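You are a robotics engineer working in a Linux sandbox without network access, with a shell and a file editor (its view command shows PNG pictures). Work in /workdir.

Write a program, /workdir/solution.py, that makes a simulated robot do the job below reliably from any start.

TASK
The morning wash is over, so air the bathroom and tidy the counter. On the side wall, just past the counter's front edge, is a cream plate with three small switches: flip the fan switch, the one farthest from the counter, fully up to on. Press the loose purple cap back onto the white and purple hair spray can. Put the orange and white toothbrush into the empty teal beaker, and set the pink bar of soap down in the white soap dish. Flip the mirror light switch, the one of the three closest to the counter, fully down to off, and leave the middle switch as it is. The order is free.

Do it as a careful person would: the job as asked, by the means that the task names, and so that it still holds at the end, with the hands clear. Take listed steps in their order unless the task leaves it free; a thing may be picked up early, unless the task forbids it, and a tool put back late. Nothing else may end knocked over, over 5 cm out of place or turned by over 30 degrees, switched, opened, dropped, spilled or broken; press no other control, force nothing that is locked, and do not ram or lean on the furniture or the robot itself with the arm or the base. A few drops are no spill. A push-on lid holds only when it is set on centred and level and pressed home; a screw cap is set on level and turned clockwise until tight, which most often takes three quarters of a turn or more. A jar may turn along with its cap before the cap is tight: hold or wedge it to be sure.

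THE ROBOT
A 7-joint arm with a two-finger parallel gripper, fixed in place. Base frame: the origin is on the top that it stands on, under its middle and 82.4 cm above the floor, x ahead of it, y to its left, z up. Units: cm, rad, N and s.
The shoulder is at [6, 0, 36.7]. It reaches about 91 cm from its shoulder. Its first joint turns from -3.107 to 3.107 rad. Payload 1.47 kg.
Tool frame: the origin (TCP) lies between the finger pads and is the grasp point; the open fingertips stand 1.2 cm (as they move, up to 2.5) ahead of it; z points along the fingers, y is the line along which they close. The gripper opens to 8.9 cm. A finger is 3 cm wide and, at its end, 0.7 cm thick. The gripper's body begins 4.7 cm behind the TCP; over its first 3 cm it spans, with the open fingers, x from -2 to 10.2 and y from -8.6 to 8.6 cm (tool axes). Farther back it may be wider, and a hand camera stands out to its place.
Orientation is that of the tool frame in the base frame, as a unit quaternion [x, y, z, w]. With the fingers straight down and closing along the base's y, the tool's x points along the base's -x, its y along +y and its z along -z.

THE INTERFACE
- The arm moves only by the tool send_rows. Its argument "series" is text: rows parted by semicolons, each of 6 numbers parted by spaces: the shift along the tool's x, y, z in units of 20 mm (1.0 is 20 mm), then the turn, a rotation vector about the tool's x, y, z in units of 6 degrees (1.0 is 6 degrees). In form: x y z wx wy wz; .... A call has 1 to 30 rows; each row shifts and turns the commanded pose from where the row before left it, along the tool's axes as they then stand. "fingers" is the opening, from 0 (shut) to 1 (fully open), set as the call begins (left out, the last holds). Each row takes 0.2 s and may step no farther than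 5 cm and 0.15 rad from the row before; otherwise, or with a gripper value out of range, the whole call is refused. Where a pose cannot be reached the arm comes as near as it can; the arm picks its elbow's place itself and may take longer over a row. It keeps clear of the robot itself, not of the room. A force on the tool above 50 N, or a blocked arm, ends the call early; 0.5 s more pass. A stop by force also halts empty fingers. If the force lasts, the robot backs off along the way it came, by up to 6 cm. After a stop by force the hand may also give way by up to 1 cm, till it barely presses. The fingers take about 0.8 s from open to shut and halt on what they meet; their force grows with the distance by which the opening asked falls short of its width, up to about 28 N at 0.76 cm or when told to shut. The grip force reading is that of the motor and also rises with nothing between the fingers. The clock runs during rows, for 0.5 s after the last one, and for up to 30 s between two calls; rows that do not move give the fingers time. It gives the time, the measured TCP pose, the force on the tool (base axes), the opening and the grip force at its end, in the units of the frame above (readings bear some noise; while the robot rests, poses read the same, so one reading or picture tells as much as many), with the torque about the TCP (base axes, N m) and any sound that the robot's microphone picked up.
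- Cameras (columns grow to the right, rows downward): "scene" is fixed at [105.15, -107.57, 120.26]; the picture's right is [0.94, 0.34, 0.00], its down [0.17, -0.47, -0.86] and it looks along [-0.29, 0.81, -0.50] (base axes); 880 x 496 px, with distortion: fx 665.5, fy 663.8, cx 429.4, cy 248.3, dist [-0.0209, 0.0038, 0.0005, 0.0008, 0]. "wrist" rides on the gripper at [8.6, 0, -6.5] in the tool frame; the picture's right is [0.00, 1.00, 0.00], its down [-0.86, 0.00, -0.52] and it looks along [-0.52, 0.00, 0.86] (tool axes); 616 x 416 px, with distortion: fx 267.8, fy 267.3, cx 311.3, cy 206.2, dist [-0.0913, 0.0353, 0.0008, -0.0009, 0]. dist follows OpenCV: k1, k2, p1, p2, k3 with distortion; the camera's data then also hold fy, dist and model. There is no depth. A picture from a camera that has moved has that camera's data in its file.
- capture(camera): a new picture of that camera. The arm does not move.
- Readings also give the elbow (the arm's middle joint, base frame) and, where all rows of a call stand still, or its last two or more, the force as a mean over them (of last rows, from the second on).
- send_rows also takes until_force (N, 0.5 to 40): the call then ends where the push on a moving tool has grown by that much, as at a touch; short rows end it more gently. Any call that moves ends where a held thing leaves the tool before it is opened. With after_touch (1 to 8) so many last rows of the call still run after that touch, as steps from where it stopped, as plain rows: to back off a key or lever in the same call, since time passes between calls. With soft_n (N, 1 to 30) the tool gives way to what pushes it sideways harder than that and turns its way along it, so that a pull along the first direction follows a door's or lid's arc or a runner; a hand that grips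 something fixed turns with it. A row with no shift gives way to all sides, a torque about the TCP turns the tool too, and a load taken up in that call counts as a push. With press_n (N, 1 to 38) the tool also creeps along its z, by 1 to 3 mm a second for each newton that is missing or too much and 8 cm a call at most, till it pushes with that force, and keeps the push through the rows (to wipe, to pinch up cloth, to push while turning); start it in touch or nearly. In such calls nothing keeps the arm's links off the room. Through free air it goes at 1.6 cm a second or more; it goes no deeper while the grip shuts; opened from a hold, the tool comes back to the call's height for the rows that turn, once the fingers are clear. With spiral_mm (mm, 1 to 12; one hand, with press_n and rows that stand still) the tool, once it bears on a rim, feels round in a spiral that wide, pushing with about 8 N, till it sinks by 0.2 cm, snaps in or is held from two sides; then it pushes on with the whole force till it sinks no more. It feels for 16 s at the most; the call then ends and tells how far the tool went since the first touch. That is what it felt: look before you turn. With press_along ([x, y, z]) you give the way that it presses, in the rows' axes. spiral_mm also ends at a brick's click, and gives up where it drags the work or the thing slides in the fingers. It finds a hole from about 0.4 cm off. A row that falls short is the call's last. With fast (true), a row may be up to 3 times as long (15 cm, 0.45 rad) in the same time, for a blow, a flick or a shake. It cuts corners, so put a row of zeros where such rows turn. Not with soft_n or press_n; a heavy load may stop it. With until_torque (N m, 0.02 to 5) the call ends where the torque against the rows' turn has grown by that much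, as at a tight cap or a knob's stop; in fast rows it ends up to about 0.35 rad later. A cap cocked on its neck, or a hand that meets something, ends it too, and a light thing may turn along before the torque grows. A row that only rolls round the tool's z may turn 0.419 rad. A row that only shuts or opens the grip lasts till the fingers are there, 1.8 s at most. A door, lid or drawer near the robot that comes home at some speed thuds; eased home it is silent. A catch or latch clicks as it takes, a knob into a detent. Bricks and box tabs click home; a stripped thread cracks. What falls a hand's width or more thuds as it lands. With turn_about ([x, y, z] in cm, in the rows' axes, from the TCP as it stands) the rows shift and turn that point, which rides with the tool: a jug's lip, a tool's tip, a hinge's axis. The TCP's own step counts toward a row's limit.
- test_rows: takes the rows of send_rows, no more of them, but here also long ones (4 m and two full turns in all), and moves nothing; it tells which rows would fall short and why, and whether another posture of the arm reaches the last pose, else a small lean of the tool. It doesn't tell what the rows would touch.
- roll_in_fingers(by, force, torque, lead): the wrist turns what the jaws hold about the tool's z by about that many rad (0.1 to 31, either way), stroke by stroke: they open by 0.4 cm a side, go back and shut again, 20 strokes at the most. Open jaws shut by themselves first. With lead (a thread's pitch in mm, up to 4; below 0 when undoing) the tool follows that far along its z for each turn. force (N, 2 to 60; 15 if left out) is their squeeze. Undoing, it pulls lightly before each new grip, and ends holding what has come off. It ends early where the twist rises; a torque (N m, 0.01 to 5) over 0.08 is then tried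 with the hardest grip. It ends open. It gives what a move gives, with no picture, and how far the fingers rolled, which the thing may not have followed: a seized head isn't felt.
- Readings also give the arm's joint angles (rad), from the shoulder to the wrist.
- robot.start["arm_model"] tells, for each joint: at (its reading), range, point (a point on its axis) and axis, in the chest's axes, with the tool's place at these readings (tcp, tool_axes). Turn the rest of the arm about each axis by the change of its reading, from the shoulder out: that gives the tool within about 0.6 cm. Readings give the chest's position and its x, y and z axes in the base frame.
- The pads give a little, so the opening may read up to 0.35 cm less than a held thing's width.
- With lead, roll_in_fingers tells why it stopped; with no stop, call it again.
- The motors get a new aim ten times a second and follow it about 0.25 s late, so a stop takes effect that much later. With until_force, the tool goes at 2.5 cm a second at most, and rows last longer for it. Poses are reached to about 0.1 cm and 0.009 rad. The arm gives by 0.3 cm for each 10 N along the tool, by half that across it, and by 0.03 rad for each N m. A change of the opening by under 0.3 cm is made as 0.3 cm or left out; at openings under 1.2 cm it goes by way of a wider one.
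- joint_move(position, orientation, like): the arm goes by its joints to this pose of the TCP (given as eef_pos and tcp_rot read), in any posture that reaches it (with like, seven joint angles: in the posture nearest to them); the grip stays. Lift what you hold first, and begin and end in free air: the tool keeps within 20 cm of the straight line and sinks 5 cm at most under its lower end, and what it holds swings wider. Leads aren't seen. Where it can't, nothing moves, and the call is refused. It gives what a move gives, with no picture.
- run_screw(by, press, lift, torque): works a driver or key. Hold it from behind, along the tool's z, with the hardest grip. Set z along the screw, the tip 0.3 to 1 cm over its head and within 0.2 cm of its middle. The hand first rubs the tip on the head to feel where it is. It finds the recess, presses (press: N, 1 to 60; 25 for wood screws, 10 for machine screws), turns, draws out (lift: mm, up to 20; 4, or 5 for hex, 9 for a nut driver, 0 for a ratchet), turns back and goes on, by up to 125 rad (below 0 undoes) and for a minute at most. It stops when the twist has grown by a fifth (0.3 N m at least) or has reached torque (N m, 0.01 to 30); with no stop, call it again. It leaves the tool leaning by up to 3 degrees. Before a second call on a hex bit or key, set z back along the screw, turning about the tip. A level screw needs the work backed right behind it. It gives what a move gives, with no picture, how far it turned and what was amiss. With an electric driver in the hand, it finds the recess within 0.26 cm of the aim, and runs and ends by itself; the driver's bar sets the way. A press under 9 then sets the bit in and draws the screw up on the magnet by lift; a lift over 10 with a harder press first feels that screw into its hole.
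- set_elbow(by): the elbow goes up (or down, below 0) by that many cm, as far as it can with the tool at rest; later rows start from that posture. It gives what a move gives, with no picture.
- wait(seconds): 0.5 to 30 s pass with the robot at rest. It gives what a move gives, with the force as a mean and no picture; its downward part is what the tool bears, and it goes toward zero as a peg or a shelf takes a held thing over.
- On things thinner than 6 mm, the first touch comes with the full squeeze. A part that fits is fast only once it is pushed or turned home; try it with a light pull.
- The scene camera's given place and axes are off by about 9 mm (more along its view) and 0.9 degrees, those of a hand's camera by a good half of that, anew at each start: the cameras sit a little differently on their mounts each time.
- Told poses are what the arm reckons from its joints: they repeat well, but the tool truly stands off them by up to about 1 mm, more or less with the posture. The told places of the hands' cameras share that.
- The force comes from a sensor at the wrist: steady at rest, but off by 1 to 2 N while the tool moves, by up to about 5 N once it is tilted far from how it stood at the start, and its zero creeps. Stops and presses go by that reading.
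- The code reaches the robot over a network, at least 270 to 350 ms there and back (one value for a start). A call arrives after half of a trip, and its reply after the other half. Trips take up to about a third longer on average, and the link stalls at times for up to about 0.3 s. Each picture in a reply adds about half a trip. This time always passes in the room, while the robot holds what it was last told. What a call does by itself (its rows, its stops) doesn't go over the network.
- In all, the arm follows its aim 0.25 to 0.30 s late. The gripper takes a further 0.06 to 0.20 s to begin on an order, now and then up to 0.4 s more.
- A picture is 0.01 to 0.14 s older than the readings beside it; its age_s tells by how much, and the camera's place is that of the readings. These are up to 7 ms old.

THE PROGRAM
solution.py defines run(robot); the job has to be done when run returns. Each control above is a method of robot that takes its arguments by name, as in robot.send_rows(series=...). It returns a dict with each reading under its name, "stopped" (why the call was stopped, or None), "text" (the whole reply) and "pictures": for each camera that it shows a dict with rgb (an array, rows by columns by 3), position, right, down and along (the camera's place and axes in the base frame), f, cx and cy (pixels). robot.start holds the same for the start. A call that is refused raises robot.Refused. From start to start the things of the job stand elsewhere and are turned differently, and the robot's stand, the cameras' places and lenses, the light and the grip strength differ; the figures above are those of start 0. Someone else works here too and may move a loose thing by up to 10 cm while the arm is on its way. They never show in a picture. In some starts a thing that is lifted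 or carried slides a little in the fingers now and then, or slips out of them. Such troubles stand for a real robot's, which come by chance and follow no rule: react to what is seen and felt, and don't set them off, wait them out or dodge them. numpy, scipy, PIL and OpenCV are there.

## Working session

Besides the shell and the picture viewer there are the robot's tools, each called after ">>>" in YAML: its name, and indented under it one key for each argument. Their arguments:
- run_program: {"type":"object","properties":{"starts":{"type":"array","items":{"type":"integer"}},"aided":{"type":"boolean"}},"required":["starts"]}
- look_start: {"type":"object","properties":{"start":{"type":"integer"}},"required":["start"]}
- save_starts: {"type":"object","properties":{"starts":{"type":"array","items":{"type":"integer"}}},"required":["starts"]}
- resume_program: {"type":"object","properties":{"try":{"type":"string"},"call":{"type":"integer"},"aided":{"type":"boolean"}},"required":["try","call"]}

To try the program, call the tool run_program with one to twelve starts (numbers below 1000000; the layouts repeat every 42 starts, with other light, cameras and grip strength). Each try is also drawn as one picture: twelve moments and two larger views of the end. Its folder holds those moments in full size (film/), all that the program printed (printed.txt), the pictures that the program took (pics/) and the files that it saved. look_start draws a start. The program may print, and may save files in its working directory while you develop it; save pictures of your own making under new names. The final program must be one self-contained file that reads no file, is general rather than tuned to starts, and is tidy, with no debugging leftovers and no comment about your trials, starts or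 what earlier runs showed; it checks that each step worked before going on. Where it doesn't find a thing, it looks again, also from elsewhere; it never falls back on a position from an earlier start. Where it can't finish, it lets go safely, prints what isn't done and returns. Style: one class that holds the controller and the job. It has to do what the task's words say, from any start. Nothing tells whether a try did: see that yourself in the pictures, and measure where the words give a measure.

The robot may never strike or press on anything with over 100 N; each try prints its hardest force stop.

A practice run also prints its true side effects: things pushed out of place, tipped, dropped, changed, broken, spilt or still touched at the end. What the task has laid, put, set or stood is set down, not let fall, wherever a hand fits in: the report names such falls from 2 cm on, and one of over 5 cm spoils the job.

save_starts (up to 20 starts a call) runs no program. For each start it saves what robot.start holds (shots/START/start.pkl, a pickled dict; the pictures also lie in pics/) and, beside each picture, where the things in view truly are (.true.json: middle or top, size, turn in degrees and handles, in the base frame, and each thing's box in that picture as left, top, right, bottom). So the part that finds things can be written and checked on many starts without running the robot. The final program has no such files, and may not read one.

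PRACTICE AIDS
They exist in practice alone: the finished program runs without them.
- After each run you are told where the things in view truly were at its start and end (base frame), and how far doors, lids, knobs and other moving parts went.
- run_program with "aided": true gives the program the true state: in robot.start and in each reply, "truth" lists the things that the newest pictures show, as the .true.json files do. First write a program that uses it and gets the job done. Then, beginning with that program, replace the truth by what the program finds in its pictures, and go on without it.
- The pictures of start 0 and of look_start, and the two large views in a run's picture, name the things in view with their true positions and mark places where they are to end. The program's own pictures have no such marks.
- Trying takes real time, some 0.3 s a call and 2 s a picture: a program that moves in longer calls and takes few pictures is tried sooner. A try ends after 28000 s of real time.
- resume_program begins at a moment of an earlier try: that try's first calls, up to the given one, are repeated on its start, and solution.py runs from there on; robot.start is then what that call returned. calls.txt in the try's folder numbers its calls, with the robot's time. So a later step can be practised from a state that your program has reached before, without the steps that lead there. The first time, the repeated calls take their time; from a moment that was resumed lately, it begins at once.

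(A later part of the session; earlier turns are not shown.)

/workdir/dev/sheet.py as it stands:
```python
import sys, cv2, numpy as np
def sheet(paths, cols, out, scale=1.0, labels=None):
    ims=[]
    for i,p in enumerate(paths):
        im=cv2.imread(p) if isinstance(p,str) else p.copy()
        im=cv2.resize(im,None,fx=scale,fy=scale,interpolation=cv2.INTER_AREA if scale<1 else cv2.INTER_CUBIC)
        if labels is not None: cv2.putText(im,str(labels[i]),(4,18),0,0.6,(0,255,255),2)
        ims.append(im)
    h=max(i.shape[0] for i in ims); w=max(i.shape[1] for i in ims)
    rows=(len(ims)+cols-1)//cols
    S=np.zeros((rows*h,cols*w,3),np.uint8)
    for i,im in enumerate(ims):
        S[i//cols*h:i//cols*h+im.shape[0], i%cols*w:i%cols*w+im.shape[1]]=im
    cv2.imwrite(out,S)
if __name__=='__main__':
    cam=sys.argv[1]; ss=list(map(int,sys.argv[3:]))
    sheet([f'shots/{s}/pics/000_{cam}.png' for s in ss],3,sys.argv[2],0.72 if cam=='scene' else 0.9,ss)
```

View /workdir/view/s1.png

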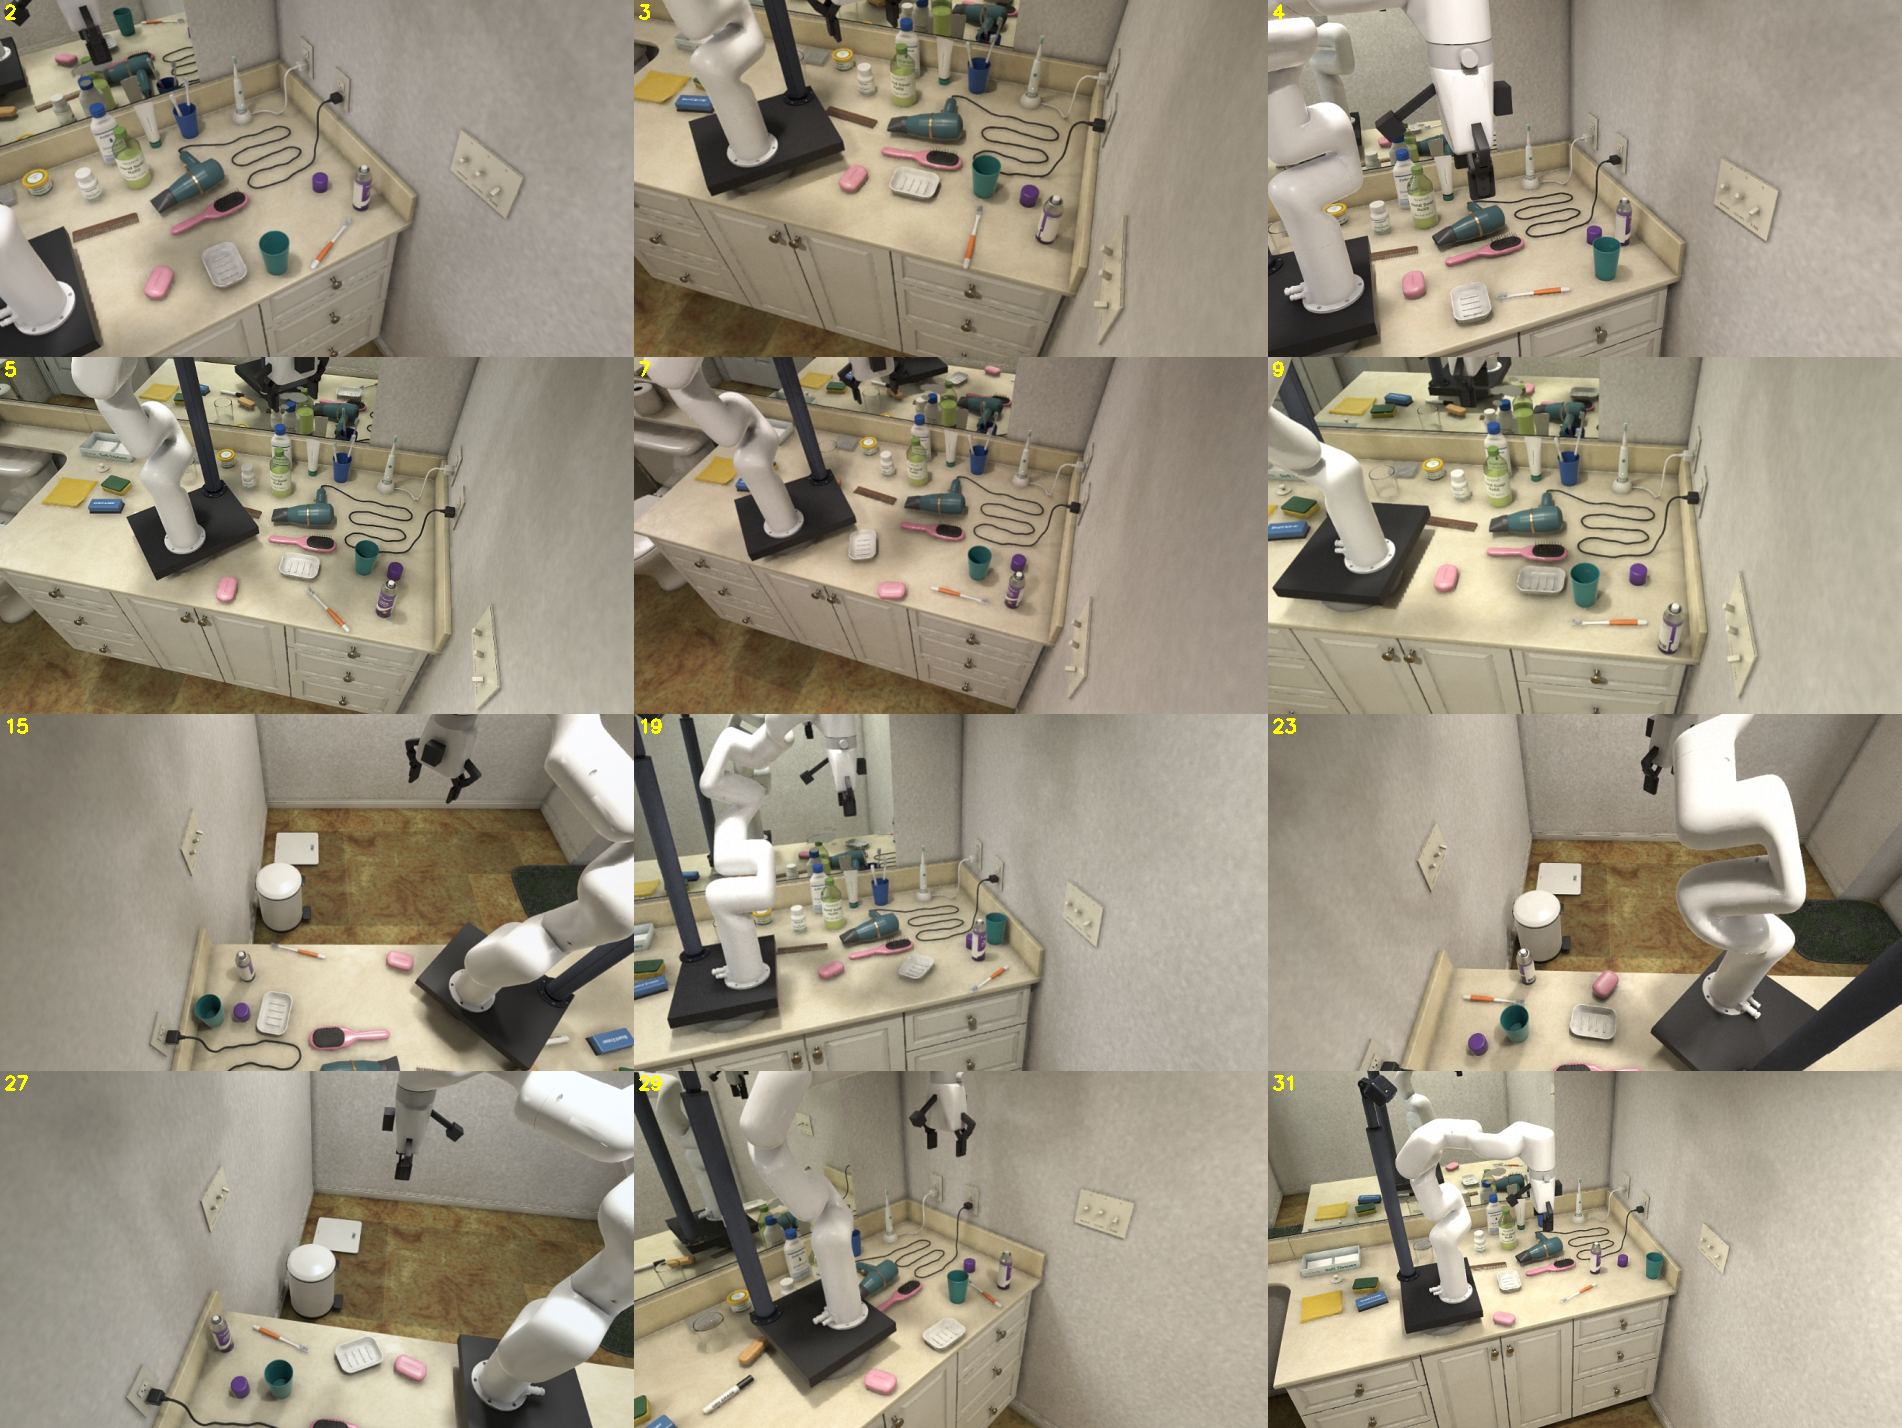

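View /workdir/view/w1.png

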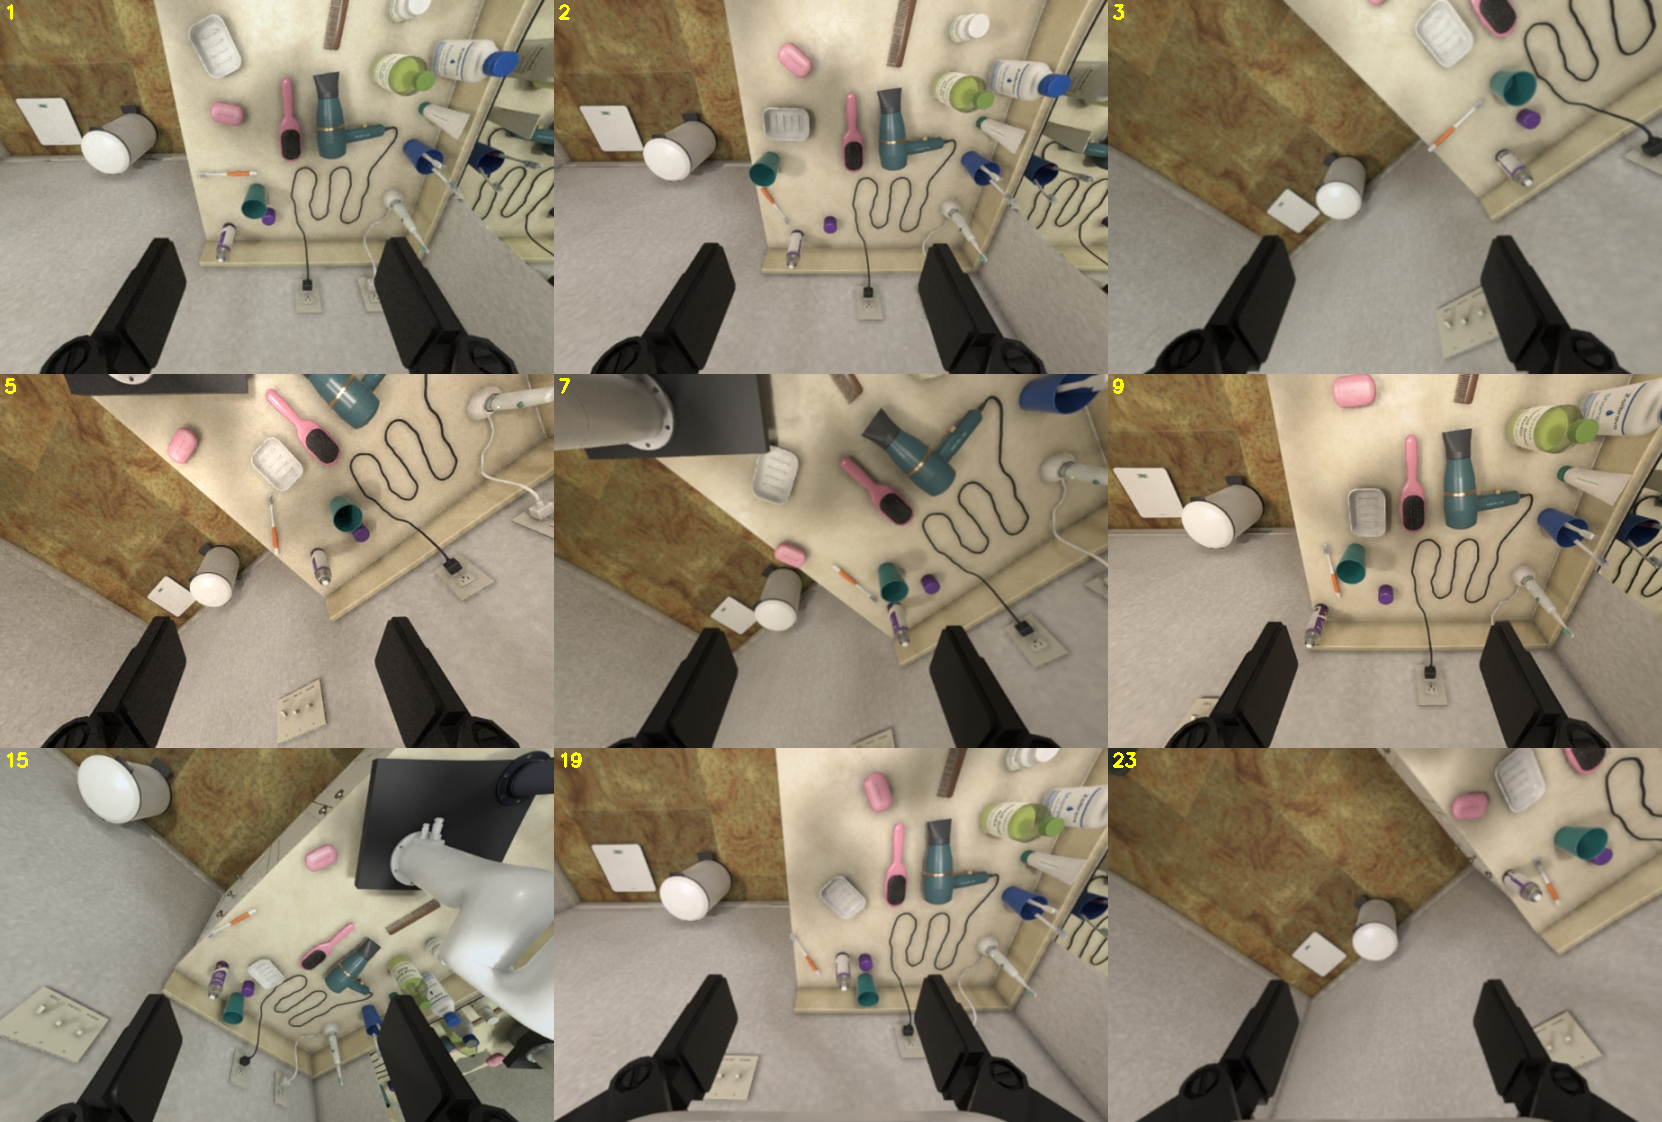

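```bash
cd /workdir; cat > dev/tab2.py <<'E'
import pickle, json, numpy as np, glob, os
sizes={}
for s in range(42):
    p=f'shots/{s}'
    d=pickle.load(open(p+'/start.pkl','rb'))
    th={}
    for c in ('wrist','scene'):
        for t in json.load(open(p+f'/pics/000_{c}.true.json'))['things']: th[t['name']]=t
    for n,t in th.items():
        if 'size' in t: sizes.setdefault(n,set()).add(tuple(t['size']))
    f=th['fan switch']; m=th['mirror light switch']
    Y=np.array(f['axis'][:2]); Y/=np.linalg.norm(Y); X=np.array([Y[1],-Y[0]])
    o=(np.array(f['pivot'][:2])+m['pivot'][:2])/2
    R=lambda p: np.round([(np.array(p[:2])-o)@X,(np.array(p[:2])-o)@Y]).astype(int).tolist()
    sh=np.array([6,0,36.7])
    w=d['pictures']['wrist']
    off=np.array(w['position'])-d['eef_pos']
    print(s,'yaw',round(np.degrees(np.arctan2(X[1],X[0]))),'sh',R(sh),'dfan %.1f'%np.linalg.norm(f['handles'][0]-sh),
      *[f"{k}{R(th[n]['centre'])}r{np.hypot(th[n]['centre'][0]-6,th[n]['centre'][1]):.0f}" for k,n in (('can','hair spray can'),('bk','tooth beaker'),('tb','toothbrush'),('so','bar of soap'),('di','soap dish'))],np.round(off,1),np.round(w['along'],2))
print(sizes)
E
python3 dev/tab2.py | tr -d ',' 
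```

```text
0 yaw 45 sh [-90 28] dfan 94.5 can[-25 23]r66 bk[-5 29]r85 tb[-44 25]r47 so[-64 34]r27 di[-45 36]r46 [-8.6  0.   6.6] [ 0.52 -0.   -0.86]
1 yaw 0 sh [-89 32] dfan 94.5 can[-8 26]r81 bk[-24 36]r65 tb[-30 28]r59 so[-49 30]r40 di[-65 29]r24 [-8.6 -0.   6.5] [ 0.52 -0.   -0.86]
2 yaw 0 sh [-89 32] dfan 94.5 can[-8 28]r80 bk[-38 22]r51 tb[-22 21]r67 so[-65 32]r23 di[-50 28]r39 [-8.7  0.   6.6] [ 0.52  0.   -0.86]
3 yaw 45 sh [-85 28] dfan 89.9 can[-9 29]r77 bk[-27 40]r60 tb[-26 25]r60 so[-61 33]r25 di[-45 36]r42 [-8.7  0.   6.5] [ 0.52 -0.   -0.86]
4 yaw 0 sh [-84 32] dfan 89.9 can[-7 36]r76 bk[-19 24]r65 tb[-39 25]r45 so[-67 39]r18 di[-55 27]r29 [-8.6 -0.   6.6] [ 0.52  0.   -0.86]
5 yaw 45 sh [-80 33] dfan 87.3 can[-17 26]r64 bk[-24 40]r56 tb[-33 23]r48 so[-64 23]r19 di[-45 36]r36 [-8.6 -0.   6.5] [ 0.52 -0.   -0.86]
6 yaw 45 sh [-75 28] dfan 80.6 can[-7 45]r71 bk[-24 29]r51 tb[-42 29]r34 so[-29 18]r47 di[-45 36]r32 [-8.6  0.   6.6] [ 0.52 -0.   -0.86]
7 yaw 45 sh [-90 28] dfan 94.5 can[-14 26]r77 bk[-26 34]r64 tb[-30 24]r61 so[-50 19]r41 di[-66 33]r25 [-8.6  0.   6.5] [ 0.52 -0.   -0.86]
8 yaw 0 sh [-79 32] dfan 85.4 can[-7 32]r72 bk[-30 33]r48 tb[-33 21]r47 so[-64 38]r15 di[-57 22]r24 [-8.6  0.   6.6] [ 0.52 -0.   -0.86]
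9 yaw 0 sh [-84 32] dfan 89.9 can[-7 19]r78 bk[-28 32]r56 tb[-21 24]r63 so[-66 34]r18 di[-40 36]r44 [-8.6 -0.   6.5] [ 0.52 -0.   -0.86]
10 yaw 45 sh [-75 33] dfan 82.8 can[-6 42]r70 bk[-25 41]r51 tb[-11 21]r65 so[-68 21]r14 di[-37 23]r39 [-8.7 -0.   6.5] [ 0.52 -0.   -0.86]
11 yaw 45 sh [-90 28] dfan 94.5 can[-11 32]r79 bk[-21 28]r69 tb[-35 22]r56 so[-70 34]r22 di[-56 29]r34 [-8.6  0.   6.6] [ 0.52 -0.   -0.86]
12 yaw 0 sh [-89 32] dfan 94.5 can[-33 32]r55 bk[-23 37]r65 tb[-19 22]r71 so[-67 44]r25 di[-61 24]r28 [-8.6  0.   6.6] [ 0.52 -0.   -0.86]
13 yaw 45 sh [-85 28] dfan 89.9 can[-12 25]r73 bk[-24 40]r63 tb[-35 24]r51 so[-59 28]r26 di[-45 36]r42 [-8.6 -0.   6.5] [ 0.52 -0.   -0.85]
14 yaw 45 sh [-90 28] dfan 94.5 can[-38 27]r53 bk[-25 36]r66 tb[-15 24]r76 so[-68 38]r24 di[-45 36]r46 [-8.6 -0.   6.5] [ 0.52  0.   -0.86]
15 yaw -45 sh [-80 36] dfan 88.8 can[-15 28]r66 bk[-7 41]r74 tb[-31 19]r53 so[-64 23]r22 di[-24 40]r56 [-8.7 -0.   6.6] [ 0.52  0.   -0.86]
16 yaw 45 sh [-80 33] dfan 87.3 can[-15 23]r66 bk[-24 38]r57 tb[-38 22]r44 so[-57 28]r24 di[-45 36]r36 [-8.7 -0.   6.6] [ 0.52  0.   -0.86]
17 yaw 0 sh [-89 32] dfan 94.5 can[-18 31]r71 bk[-25 41]r64 tb[-25 25]r64 so[-72 23]r19 di[-68 43]r24 [-8.6 -0.   6.5] [ 0.52  0.   -0.86]
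18 yaw 0 sh [-89 32] dfan 94.5 can[-30 29]r59 bk[-41 35]r47 tb[-30 24]r60 so[-66 21]r25 di[-68 43]r24 [-8.6  0.   6.6] [ 0.52  0.   -0.86]
19 yaw 0 sh [-89 32] dfan 94.5 can[-15 32]r73 bk[-6 41]r83 tb[-16 20]r73 so[-64 40]r25 di[-38 32]r51 [-8.6  0.   6.5] [ 0.52 -0.   -0.86]
20 yaw 45 sh [-80 28] dfan 85.3 can[-21 27]r59 bk[-23 40]r59 tb[-14 20]r66 so[-58 33]r23 di[-44 22]r36 [-8.6 -0.   6.6] [ 0.52 -0.   -0.86]
21 yaw 0 sh [-89 32] dfan 94.5 can[-13 21]r76 bk[-29 29]r60 tb[-34 21]r56 so[-64 32]r24 di[-45 36]r44 [-8.6  0.   6.5] [ 0.52 -0.   -0.86]
22 yaw 45 sh [-90 28] dfan 94.5 can[-12 28]r78 bk[-29 34]r62 tb[-34 19]r57 so[-42 33]r49 di[-67 40]r26 [-8.6 -0.   6.5] [ 0.52  0.   -0.86]
23 yaw 45 sh [-80 28] dfan 85.3 can[-25 19]r56 bk[-25 36]r56 tb[-16 27]r64 so[-49 21]r32 di[-45 33]r36 [-8.6 -0.   6.5] [ 0.52 -0.   -0.86]
24 yaw 45 sh [-80 28] dfan 85.3 can[-24 28]r57 bk[-24 39]r57 tb[-15 19]r66 so[-42 21]r39 di[-45 36]r37 [-8.6 -0.   6.6] [ 0.52  0.   -0.86]
25 yaw 0 sh [-89 32] dfan 94.5 can[-16 26]r72 bk[-25 25]r64 tb[-41 21]r49 so[-67 37]r23 di[-45 36]r44 [-8.6 -0.   6.5] [ 0.52  0.   -0.86]
26 yaw 45 sh [-70 38] dfan 80.9 can[-13 23]r59 bk[-30 36]r40 tb[-30 22]r43 so[-71 22]r16 di[-54 31]r17 [-8.6 -0.   6.5] [ 0.52 -0.   -0.86]
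27 yaw 0 sh [-79 32] dfan 85.4 can[-6 28]r73 bk[-25 38]r54 tb[-21 23]r58 so[-59 27]r20 di[-45 25]r34 [-8.6 -0.   6.5] [ 0.52  0.   -0.86]
28 yaw 45 sh [-80 33] dfan 87.3 can[-13 18]r69 bk[-32 34]r48 tb[-22 27]r58 so[-57 24]r25 di[-45 36]r36 [-8.6  0.   6.6] [ 0.52 -0.   -0.86]
29 yaw 0 sh [-69 42] dfan 81.8 can[-15 24]r57 bk[-31 31]r39 tb[-23 27]r48 so[-73 22]r20 di[-48 22]r29 [-8.6 -0.   6.6] [ 0.52  0.   -0.86]
30 yaw 0 sh [-79 32] dfan 85.4 can[-4 31]r74 bk[-25 42]r55 tb[-23 27]r55 so[-53 24]r27 di[-45 36]r34 [-8.6 -0.   6.6] [ 0.52 -0.   -0.86]
31 yaw 0 sh [-89 32] dfan 94.5 can[-28 39]r61 bk[-6 28]r83 tb[-40 27]r49 so[-73 21]r19 di[-66 43]r25 [-8.6  0.   6.6] [ 0.52  0.   -0.86]
32 yaw 45 sh [-80 28] dfan 85.3 can[-6 27]r75 bk[-22 38]r59 tb[-25 21]r56 so[-65 23]r16 di[-49 29]r31 [-8.6  0.   6.5] [ 0.52 -0.   -0.86]
33 yaw 45 sh [-90 28] dfan 94.5 can[-10 21]r81 bk[-35 34]r56 tb[-39 19]r52 so[-45 34]r46 di[-66 30]r25 [-8.6  0.   6.4] [ 0.52  0.   -0.86]
34 yaw 45 sh [-90 28] dfan 94.5 can[-9 24]r82 bk[-25 37]r66 tb[-40 26]r50 so[-66 28]r24 di[-45 36]r46 [-8.6  0.   6.6] [ 0.52 -0.   -0.86]
35 yaw 45 sh [-80 33] dfan 87.3 can[-32 31]r48 bk[-23 35]r57 tb[-54 22]r28 so[-69 21]r17 di[-45 36]r36 [-8.6  0.   6.5] [ 0.52  0.   -0.86]
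36 yaw 0 sh [-89 32] dfan 94.5 can[-8 22]r81 bk[-25 36]r64 tb[-26 22]r63 so[-69 28]r20 di[-52 29]r37 [-8.6  0.   6.5] [ 0.52 -0.   -0.86]
37 yaw 45 sh [-90 28] dfan 94.5 can[-8 28]r82 bk[-24 41]r67 tb[-17 18]r74 so[-67 25]r24 di[-45 36]r46 [-8.7  0.   6.5] [ 0.52 -0.   -0.85]
38 yaw 0 sh [-89 32] dfan 94.5 can[-25 31]r64 bk[-34 36]r55 tb[-33 21]r57 so[-67 26]r22 di[-51 24]r38 [-8.6  0.   6.5] [ 0.52  0.   -0.86]
39 yaw -45 sh [-80 41] dfan 91.3 can[-12 19]r72 bk[-6 32]r75 tb[-26 30]r55 so[-65 31]r18 di[-52 32]r30 [-8.6 -0.   6.6] [ 0.52  0.   -0.86]
40 yaw 45 sh [-90 28] dfan 94.5 can[-7 25]r83 bk[-24 42]r68 tb[-21 21]r69 so[-68 39]r25 di[-43 26]r47 [-8.6 -0.   6.5] [ 0.52 -0.   -0.86]
41 yaw 45 sh [-85 28] dfan 89.9 can[-11 33]r75 bk[-28 34]r58 tb[-21 24]r65 so[-63 30]r23 di[-48 24]r38 [-8.6 -0.1  6.6] [ 0.52 -0.   -0.86]
{'hair spray can': {(4.8 4.8 15.4)} 'toothbrush': {(19.0 1.5 1.7)} 'tooth beaker': {(7.4 7.2 10.0)} 'bar of soap': {(8.7 5.7 3.0)} 'soap dish': {(12.5 9.0 2.4)} 'refill cap': {(3.4 3.3 2.0)}}
```

```bash
cd /workdir; cat > dev/explib.py <<'E'
import numpy as np, pickle, time
from scipy.spatial.transform import Rotation as Rot
def unit(v):
    v=np.asarray(v,float); return v/np.linalg.norm(v)
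def rotv(v): return Rot.from_rotvec(v).as_matrix()
class Kin:
    def __init__(s,start):
        m=start['arm_model']; s.at=np.array(m['at']); s.lim=np.array(m['range'])
        s.pt=np.array(m['point'])+np.array(start['chest position']); s.ax=np.array([unit(a) for a in m['axis']])
        s.tcp=np.array(m['tcp'])+np.array(start['chest position']); s.R=Rot.from_matrix(np.array(m['tool_axes']).T).as_matrix()
    def fk(s,q):
        R=np.eye(3); t=np.zeros(3); P=[];A=[]
        for i in range(7):
            p=R@s.pt[i]+t; a=R@s.ax[i]; P.append(p);A.append(a)
            Q=rotv(a*(q[i]-s.at[i])); R=Q@R; t=Q@(t-p)+p
        return R@s.tcp+t,R@s.R,np.array(P),np.array(A)
    def ik(s,p,R,q0,n=200):
        q=np.array(q0,float)
        for k in range(n):
            pp,RR,P,A=s.fk(q)
            e=np.r_[p-pp,20*Rot.from_matrix(R@RR.T).as_rotvec()]
            if np.linalg.norm(e)<0.01: break
            J=np.vstack([np.cross(A,pp-P).T,20*A.T])
            dq=J.T@np.linalg.solve(J@J.T+1.0*np.eye(6),e)
            dq*=min(1,0.3/np.abs(dq).max())
            q=np.clip(q+dq,s.lim[:,0]+.03,s.lim[:,1]-.03)
        return q,np.linalg.norm(e)
def frame(z,x):
    z=unit(z); x=np.asarray(x,float); x=unit(x-z*(x@z)); return np.column_stack([x,np.cross(z,x),z])
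def tilted(az,tilt,roll=0):
    o=np.array([np.cos(az),np.sin(az),0]); z=o*np.sin(tilt)-np.array([0,0,1.])*np.cos(tilt)
    x=-o*np.cos(tilt)-np.array([0,0,1.])*np.sin(tilt)
    return frame(z,x)@rotv([0,0,roll])
class Arm:
    def __init__(s,robot):
        s.r=robot; s.last=robot.start; s.kin=Kin(robot.start) if 'arm_model' in robot.start else None; s.log=[]
    @property
    def p(s): return np.array(s.last['eef_pos'])
    @property
    def R(s): return Rot.from_quat(s.last['tcp_rot']).as_matrix()
    @property
    def q(s): return np.array(s.last['joint angles'])
    def rows(s,p,R,step=4.0,turn=0.13):
        p0,R0=s.p,s.R
        rv=Rot.from_matrix(R0.T@R).as_rotvec()
        n=max(1,int(np.ceil(max(np.linalg.norm(p-p0)/step,np.linalg.norm(rv)/turn))))
        out=[]
        for i in range(n):
            Ri=R0@rotv(rv*i/n)
            out.append(np.r_[Ri.T@(p-p0)/n/2,rv/n/np.radians(6)])
        return out
    def text(s,rows): return '; '.join(' '.join(f'{v:.4f}' for v in r) for r in rows)
    def go(s,p,R=None,step=4.0,**k):
        R=s.R if R is None else R
        rows=s.rows(np.asarray(p,float),R,step)
        for i in range(0,len(rows),30):
            s.last=s.r.send_rows(series=s.text(rows[i:i+30]),**k)
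        print('go',np.round(p,2),'->',s.p,'rot err %.3f'%np.linalg.norm(Rot.from_matrix(R.T@s.R).as_rotvec()),s.last['stopped'],s.q,list(s.last.get('pictures',{})),s.last['clock'])
        return s.last
    def jm(s,p,R,like=None):
        k={} if like is None else {'like':[float(v) for v in like]}
        s.last=s.r.joint_move(position=[float(v) for v in p],orientation=Rot.from_matrix(R).as_quat().tolist(),**k)
        print('jm',np.round(p,2),'->',s.p,s.last['stopped'],s.q,s.last['clock'])
    def snap(s,name,cam='wrist'):
        r=s.r.capture(camera=cam)
        s.log.append(dict(name=name,pic=r['pictures'][cam],p=s.p,R=s.R,truth=r.get('truth'),opening=s.last['opening']))
        return r
    def save(s): pickle.dump(s.log,open('log.pkl','wb'))
E
cat > dev/e1.py <<'E'
def run(robot):
    a=Arm(robot)
    print(robot.start.keys())
    T={t['name']:t for t in robot.start['truth']}
    print(T)
    t0=time.time()
    r=a.go([45,0,40],tilted(0,0)); print(r['text']); print(time.time()-t0)
    r=a.snap('over'); print(r['text'],r.keys()); print(time.time()-t0)
    can=np.array(T['hair spray can']['centre'])
    def see(name,pt,az,tilt,d,roll=0):
        R=tilted(az,tilt,roll)
        al=R@np.array([-.52,0,.86]); cam=np.array(pt)-al*d
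        p=cam-R@np.array([8.6,0,-6.5])
        a.go(p,R); a.snap(name)
    see('dish',T['soap dish']['centre'],0,0,24)
    see('soap',T['bar of soap']['centre'],0,0,22)
    a.go(a.p+[0,0,10])
    see('tb',T['toothbrush']['centre'],0,0,32)
    see('beaker',np.array(T['tooth beaker']['centre'])+[5,0,0],0,-0.1,28)
    see('can',can+[0,0,5],0,0.3,22)
    see('can2',can+[0,0,7],0,0.3,15)
    a.go([60,-15,35],tilted(-0.3,0.8))
    see('sw',[94.5,-32,32.6],-0.2,1.05,25)
    see('sw2',[94.5,-32,32.6],-0.35,1.3,19)
    a.snap('sc','scene')
    a.save()
E
cat dev/explib.py dev/e1.py > solution.py
```

```text
(no output)
```

>>> run_program:
  starts: [1]
  aided: true

```text
start 1: the program ran to its end; ended at 29 s after 21 calls; force stops 0; side effects: none; picture: runs/005_start1/film.png
truly, at the start (base frame, cm): fan switch middle [93.4, -36.6, 32.0], turned to -26.0 degrees (shut -26.0, open 26.0); hair spray can middle [86.5, -6.4, 7.7], turned -20.0 degrees; toothbrush middle [64.5, -4.3, 0.8], turned -88.0 degrees; tooth beaker middle [70.9, 4.4, 5.0], turned 1.0 degrees; bar of soap middle [45.7, -1.9, 1.5], turned 77.0 degrees; soap dish middle [30.0, -2.7, 1.2], turned 23.0 degrees; mirror light switch middle [93.4, -27.4, 33.2], turned to 26.0 degrees (shut -26.0, open 26.0)
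truly, at the end (base frame, cm): fan switch middle [93.4, -36.6, 32.0], turned to -26.0 degrees (shut -26.0, open 26.0); hair spray can middle [86.5, -6.4, 7.7], turned -20.0 degrees; toothbrush middle [64.5, -4.3, 0.8], turned -88.0 degrees; bar of soap middle [45.7, -1.9, 1.5], turned 77.0 degrees; soap dish middle [30.0, -2.7, 1.2], turned 23.0 degrees; mirror light switch middle [93.4, -27.4, 33.2], turned to 26.0 degrees (shut -26.0, open 26.0); ceiling light switch middle [93.4, -32.0, 33.2], turned to 26.0 degrees (shut -26.0, open 26.0)
truly, parts that move: fan switch turns from -26 (shut) to 26 (open) degrees: -26 at the start, -26 to -26 on the way, -26 at the end; mirror light switch turns from -26 (shut) to 26 (open) degrees: 26 at the start, 26 to 26 on the way, 26 at the end; hair dryer switch slides from 0 (shut) to 30 (open) mm: -0 at the start, -0 to -0 on the way, -0 at the end; top right drawer slides from 0 (shut) to 420 (open) mm: 0 at the start, 0 to 0 on the way, 0 at the end; ceiling light switch turns from -26 (shut) to 26 (open) degrees: 26 at the start, 26 to 26 on the way, 26 at the end
70.9, 4.4, 5.0], 'size': [7.4, 7.2, 10.0], 'yaw': 1.0, 'tilt': 0, 'foot_top_z': [0.0, 10.0]}, 'bar of soap': {'name': 'bar of soap', 'centre': [45.7, -1.9, 1.5], 'size': [8.7, 5.7, 3.0], 'yaw': 77.0, 'tilt': 0, 'foot_top_z': [0.0, 3.0]}, 'soap dish': {'name': 'soap dish', 'centre': [30.0, -2.7, 1.2], 'size': [12.5, 9.0, 2.4], 'yaw': 23.0, 'tilt': 0, 'foot_top_z': [0.0, 2.4]}, 'mirror light switch': {'name': 'mirror light switch', 'centre': [93.4, -27.4, 33.2], 'handles': [[93.0, -27.4, 33.4]], 'moves': 'turns', 'axis': [0.0, 1.0, 0.0], 'pivot': [94.6, -27.4, 32.6], 'now': 26.0, 'shut_open': [-26.0, 26.0]}}
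go [45  0 40] -> [45.04  0.06 40.  ] rot err 0.002 None [ 1.379 -0.749 -1.005  2.094 -0.613  1.52  -2.587] [] 2.1
clock: 2.1
eef_pos: [45.04, 0.06, 40.0]
tcp_rot: [-0.001, 1.0, 0.0, 0.0]
ft_force: [0.1, -0.1, 0.1]
wrist_torque: [0.02, 0.03, -0.01]
opening: 8.88
gripper_force: 0.1
joint angles: [1.379, -0.749, -1.005, 2.094, -0.613, 1.52, -2.587]
elbow: [6.89, -18.38, 60.08]
joints allow a turn about the tool's z of: [6.109, -0.873]
chest position: [-0.0, 0.01, 36.7]
chest axes: [[1.0, 0.0, 0.0], [0.0, 1.0, 0.0], [0.0, 0.0, 1.0]]
1.1112191677093506
taken dict_keys(['stopped', 'text', 'taken', 'truth', 'pictures'])
1.9590153694152832
go [26.12 -2.7  15.34] -> [26.13 -2.62 15.33] rot err 0.003 None [ 0.691 -1.155 -1.204  3.072 -1.176  1.18  -2.522] [] 5.0
go [42.86 -1.9  13.92] -> [42.85 -2.05 13.88] rot err 0.004 None [ 1.543 -0.911 -1.649  2.508 -1.19   1.012 -2.37 ] [] 7.4
go [42.85 -2.05 23.88] -> [42.8  -2.03 23.94] rot err 0.008 None [ 1.37  -0.923 -1.288  2.461 -0.946  1.232 -2.468] [] 9.4
go [56.46 -4.3  21.82] -> [56.45 -4.27 21.67] rot err 0.015 None [ 1.894 -0.916 -1.71   1.965 -0.983  1.243 -2.578] [] 11.1
go [71.72  4.4  23.09] -> [71.8   4.13 23.44] rot err 0.011 None [ 2.702 -1.155 -1.967  0.97  -0.969  1.588 -2.71 ] [] 14.2
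go [80.12 -6.4  23.73] -> [80.08 -6.12 23.56] rot err 0.005 None [ 2.491 -1.192 -1.953  1.08  -1.159  1.159 -2.793] [] 17.2
go [85.37 -6.4  21.05] -> [84.79 -6.68 21.39] rot err 0.004 None [ 2.875 -1.407 -2.004  0.382 -1.133  1.265 -3.06 ] [] 19.8
go [ 60 -15  35] -> [ 60.08 -14.97  34.96] rot err 0.009 None [ 1.262 -0.689 -1.447  2.265 -1.566  0.55  -2.026] [] 23.2
go [ 79.6  -28.98  36.25] -> [ 79.49 -28.95  36.31] rot err 0.008 None [ 1.925 -1.145 -1.892  1.395 -1.716  0.391 -2.417] [] 26.2
go [ 85.27 -28.63  34.  ] -> [ 85.29 -28.59  34.01] rot err 0.003 None [ 2.135 -1.309 -1.909  1.131 -2.487  0.391 -1.749] [] 28.3
```

```bash
cd /workdir; ls -R runs/005_start1 | head -60; cat runs/005_start1/calls.txt | cut -c1-150 | head; python3 - <<'E'
import sys; sys.path.insert(0,'dev')
from sheet import sheet
import glob
f=sorted(glob.glob('runs/005_start1/pics/*wrist.png'))
print(f)
sheet(f[1:],3,'view/a.png',1.0)
E
```

```text
runs/005_start1:
calls.txt
film
film.png
log.pkl
pics
printed.txt
solution.py

runs/005_start1/film:
00_0s.png
01_5s.png
02_5s.png
03_11s.png
04_17s.png
05_17s.png
06_23s.png
07_23s.png
08_28s.png
09_29s.png
10_29s.png
11_29s.png

runs/005_start1/pics:
000_scene.json
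000_scene.png
000_wrist.json
000_wrist.png
002_wrist.json
002_wrist.png
005_wrist.json
005_wrist.png
007_wrist.json
007_wrist.png
011_wrist.json
011_wrist.png
013_wrist.json
013_wrist.png
016_wrist.json
016_wrist.png
018_wrist.json
018_wrist.png
022_wrist.json
022_wrist.png
025_wrist.json
025_wrist.png
026_scene.json
026_scene.png
1 2.1 s send_rows
2 2.4 s capture
3 5.0 s send_rows
4 5.4 s capture
5 7.4 s send_rows
6 7.7 s capture
7 9.4 s send_rows
8 11.1 s send_rows
9 11.4 s capture
10 14.2 s send_rows
['runs/005_start1/pics/000_wrist.png', 'runs/005_start1/pics/002_wrist.png', 'runs/005_start1/pics/005_wrist.png', 'runs/005_start1/pics/007_wrist.png', 'runs/005_start1/pics/011_wrist.png', 'runs/005_start1/pics/013_wrist.png', 'runs/005_start1/pics/016_wrist.png', 'runs/005_start1/pics/018_wrist.png', 'runs/005_start1/pics/022_wrist.png', 'runs/005_start1/pics/025_wrist.png']
```

View /workdir/view/a.png

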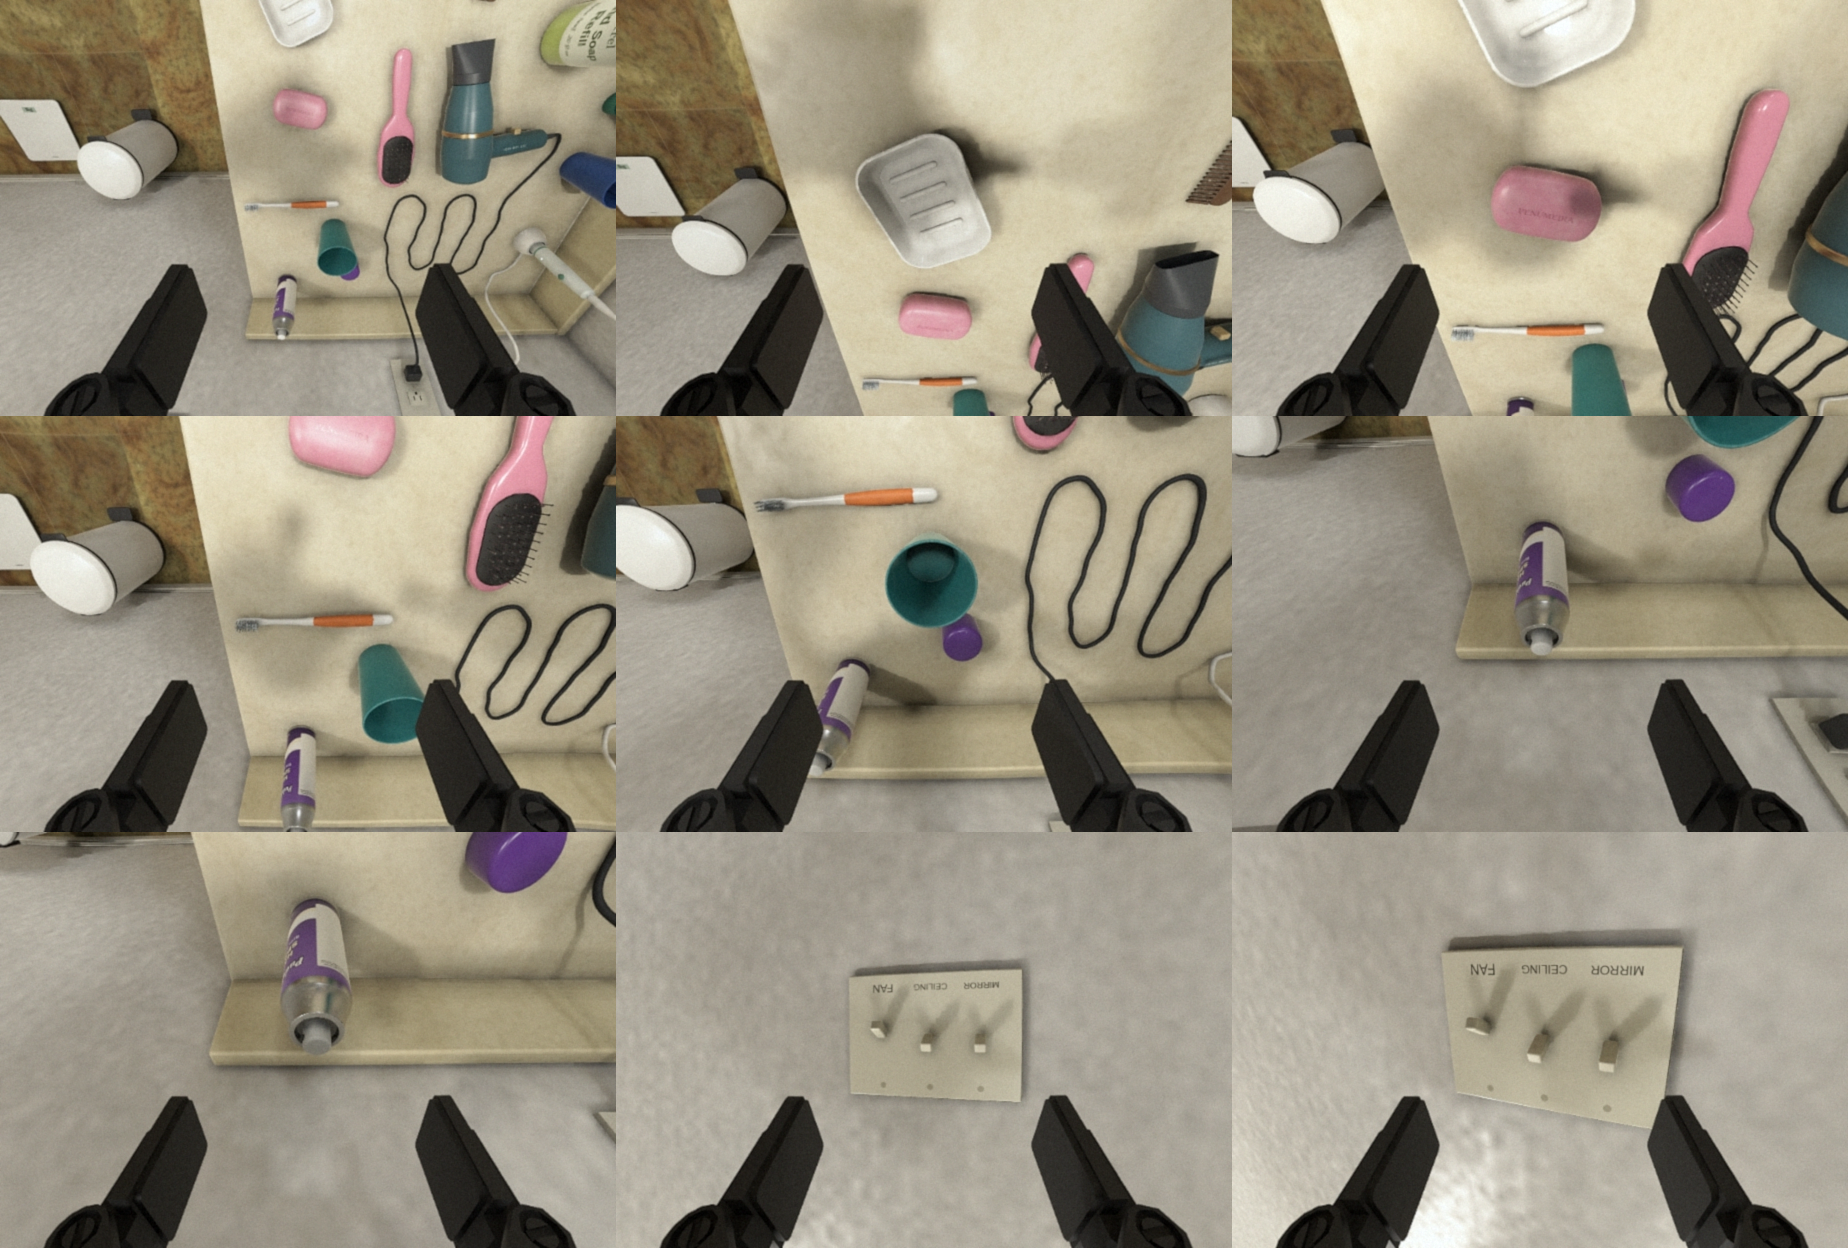

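```bash
cd /workdir; python3 - <<'E'
import sys; sys.path.insert(0,'dev')
from sheet import sheet
import cv2
a=cv2.imread('runs/005_start1/pics/025_wrist.png')[90:310,190:470]
b=cv2.imread('runs/005_start1/pics/018_wrist.png')[30:250,200:480]
c=cv2.imread('runs/005_start1/pics/016_wrist.png')[20:240,260:540]
d=cv2.imread('runs/005_start1/pics/026_scene.png')[150:370,520:800]
sheet([a,b,c,d],2,'view/a.png',3.0)
E
cat > dev/e2.py <<'E'
def run(robot):
    a=Arm(robot)
    sh=np.array([6,0,36.7])
    # reach test in free air, pointing away from the wall
    az=-1.2
    o=np.array([np.cos(az),np.sin(az),0])
    for roll in (0,np.pi/2):
        R=tilted(az,np.pi/2-np.arctan2(7.6,24.7),roll)
        a.go(sh+o*60+[0,0,5],R)
        for d in (85,89,90,90.5,91,92):
            t=robot.test_rows(series=a.text(a.rows(sh+o*d,R)))
            print(t['text'])
            a.go(sh+o*d,R,step=1)
            a.last=robot.wait(seconds=1); print('  dist',np.linalg.norm(a.p-sh),a.p,a.q)
        a.go(sh+o*60+[0,0,5],R)
    # does a call start from the commanded or the measured pose
    p=a.p.copy(); R=a.R
    a.last=robot.wait(seconds=1); print(a.p)
    for i in range(3):
        a.last=robot.send_rows(series='2.4 0 0 0 0 0;2.4 0 0 0 0 0'); print(a.p)
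        a.last=robot.send_rows(series='-2.4 0 0 0 0 0;-2.4 0 0 0 0 0'); print(a.p)
    a.last=robot.wait(seconds=1); print(a.p)
    for f in (0.8,0.6,0.4,0.2,0.1,0):
        a.last=robot.send_rows(series='0 0 0 0 0 0',fingers=f); print(f,a.last['opening'],a.last['gripper_force'],a.last['clock'])
        a.snap('f')
    a.save()
E
cat dev/explib.py dev/e2.py > solution.py
```

```text
(no output)
```

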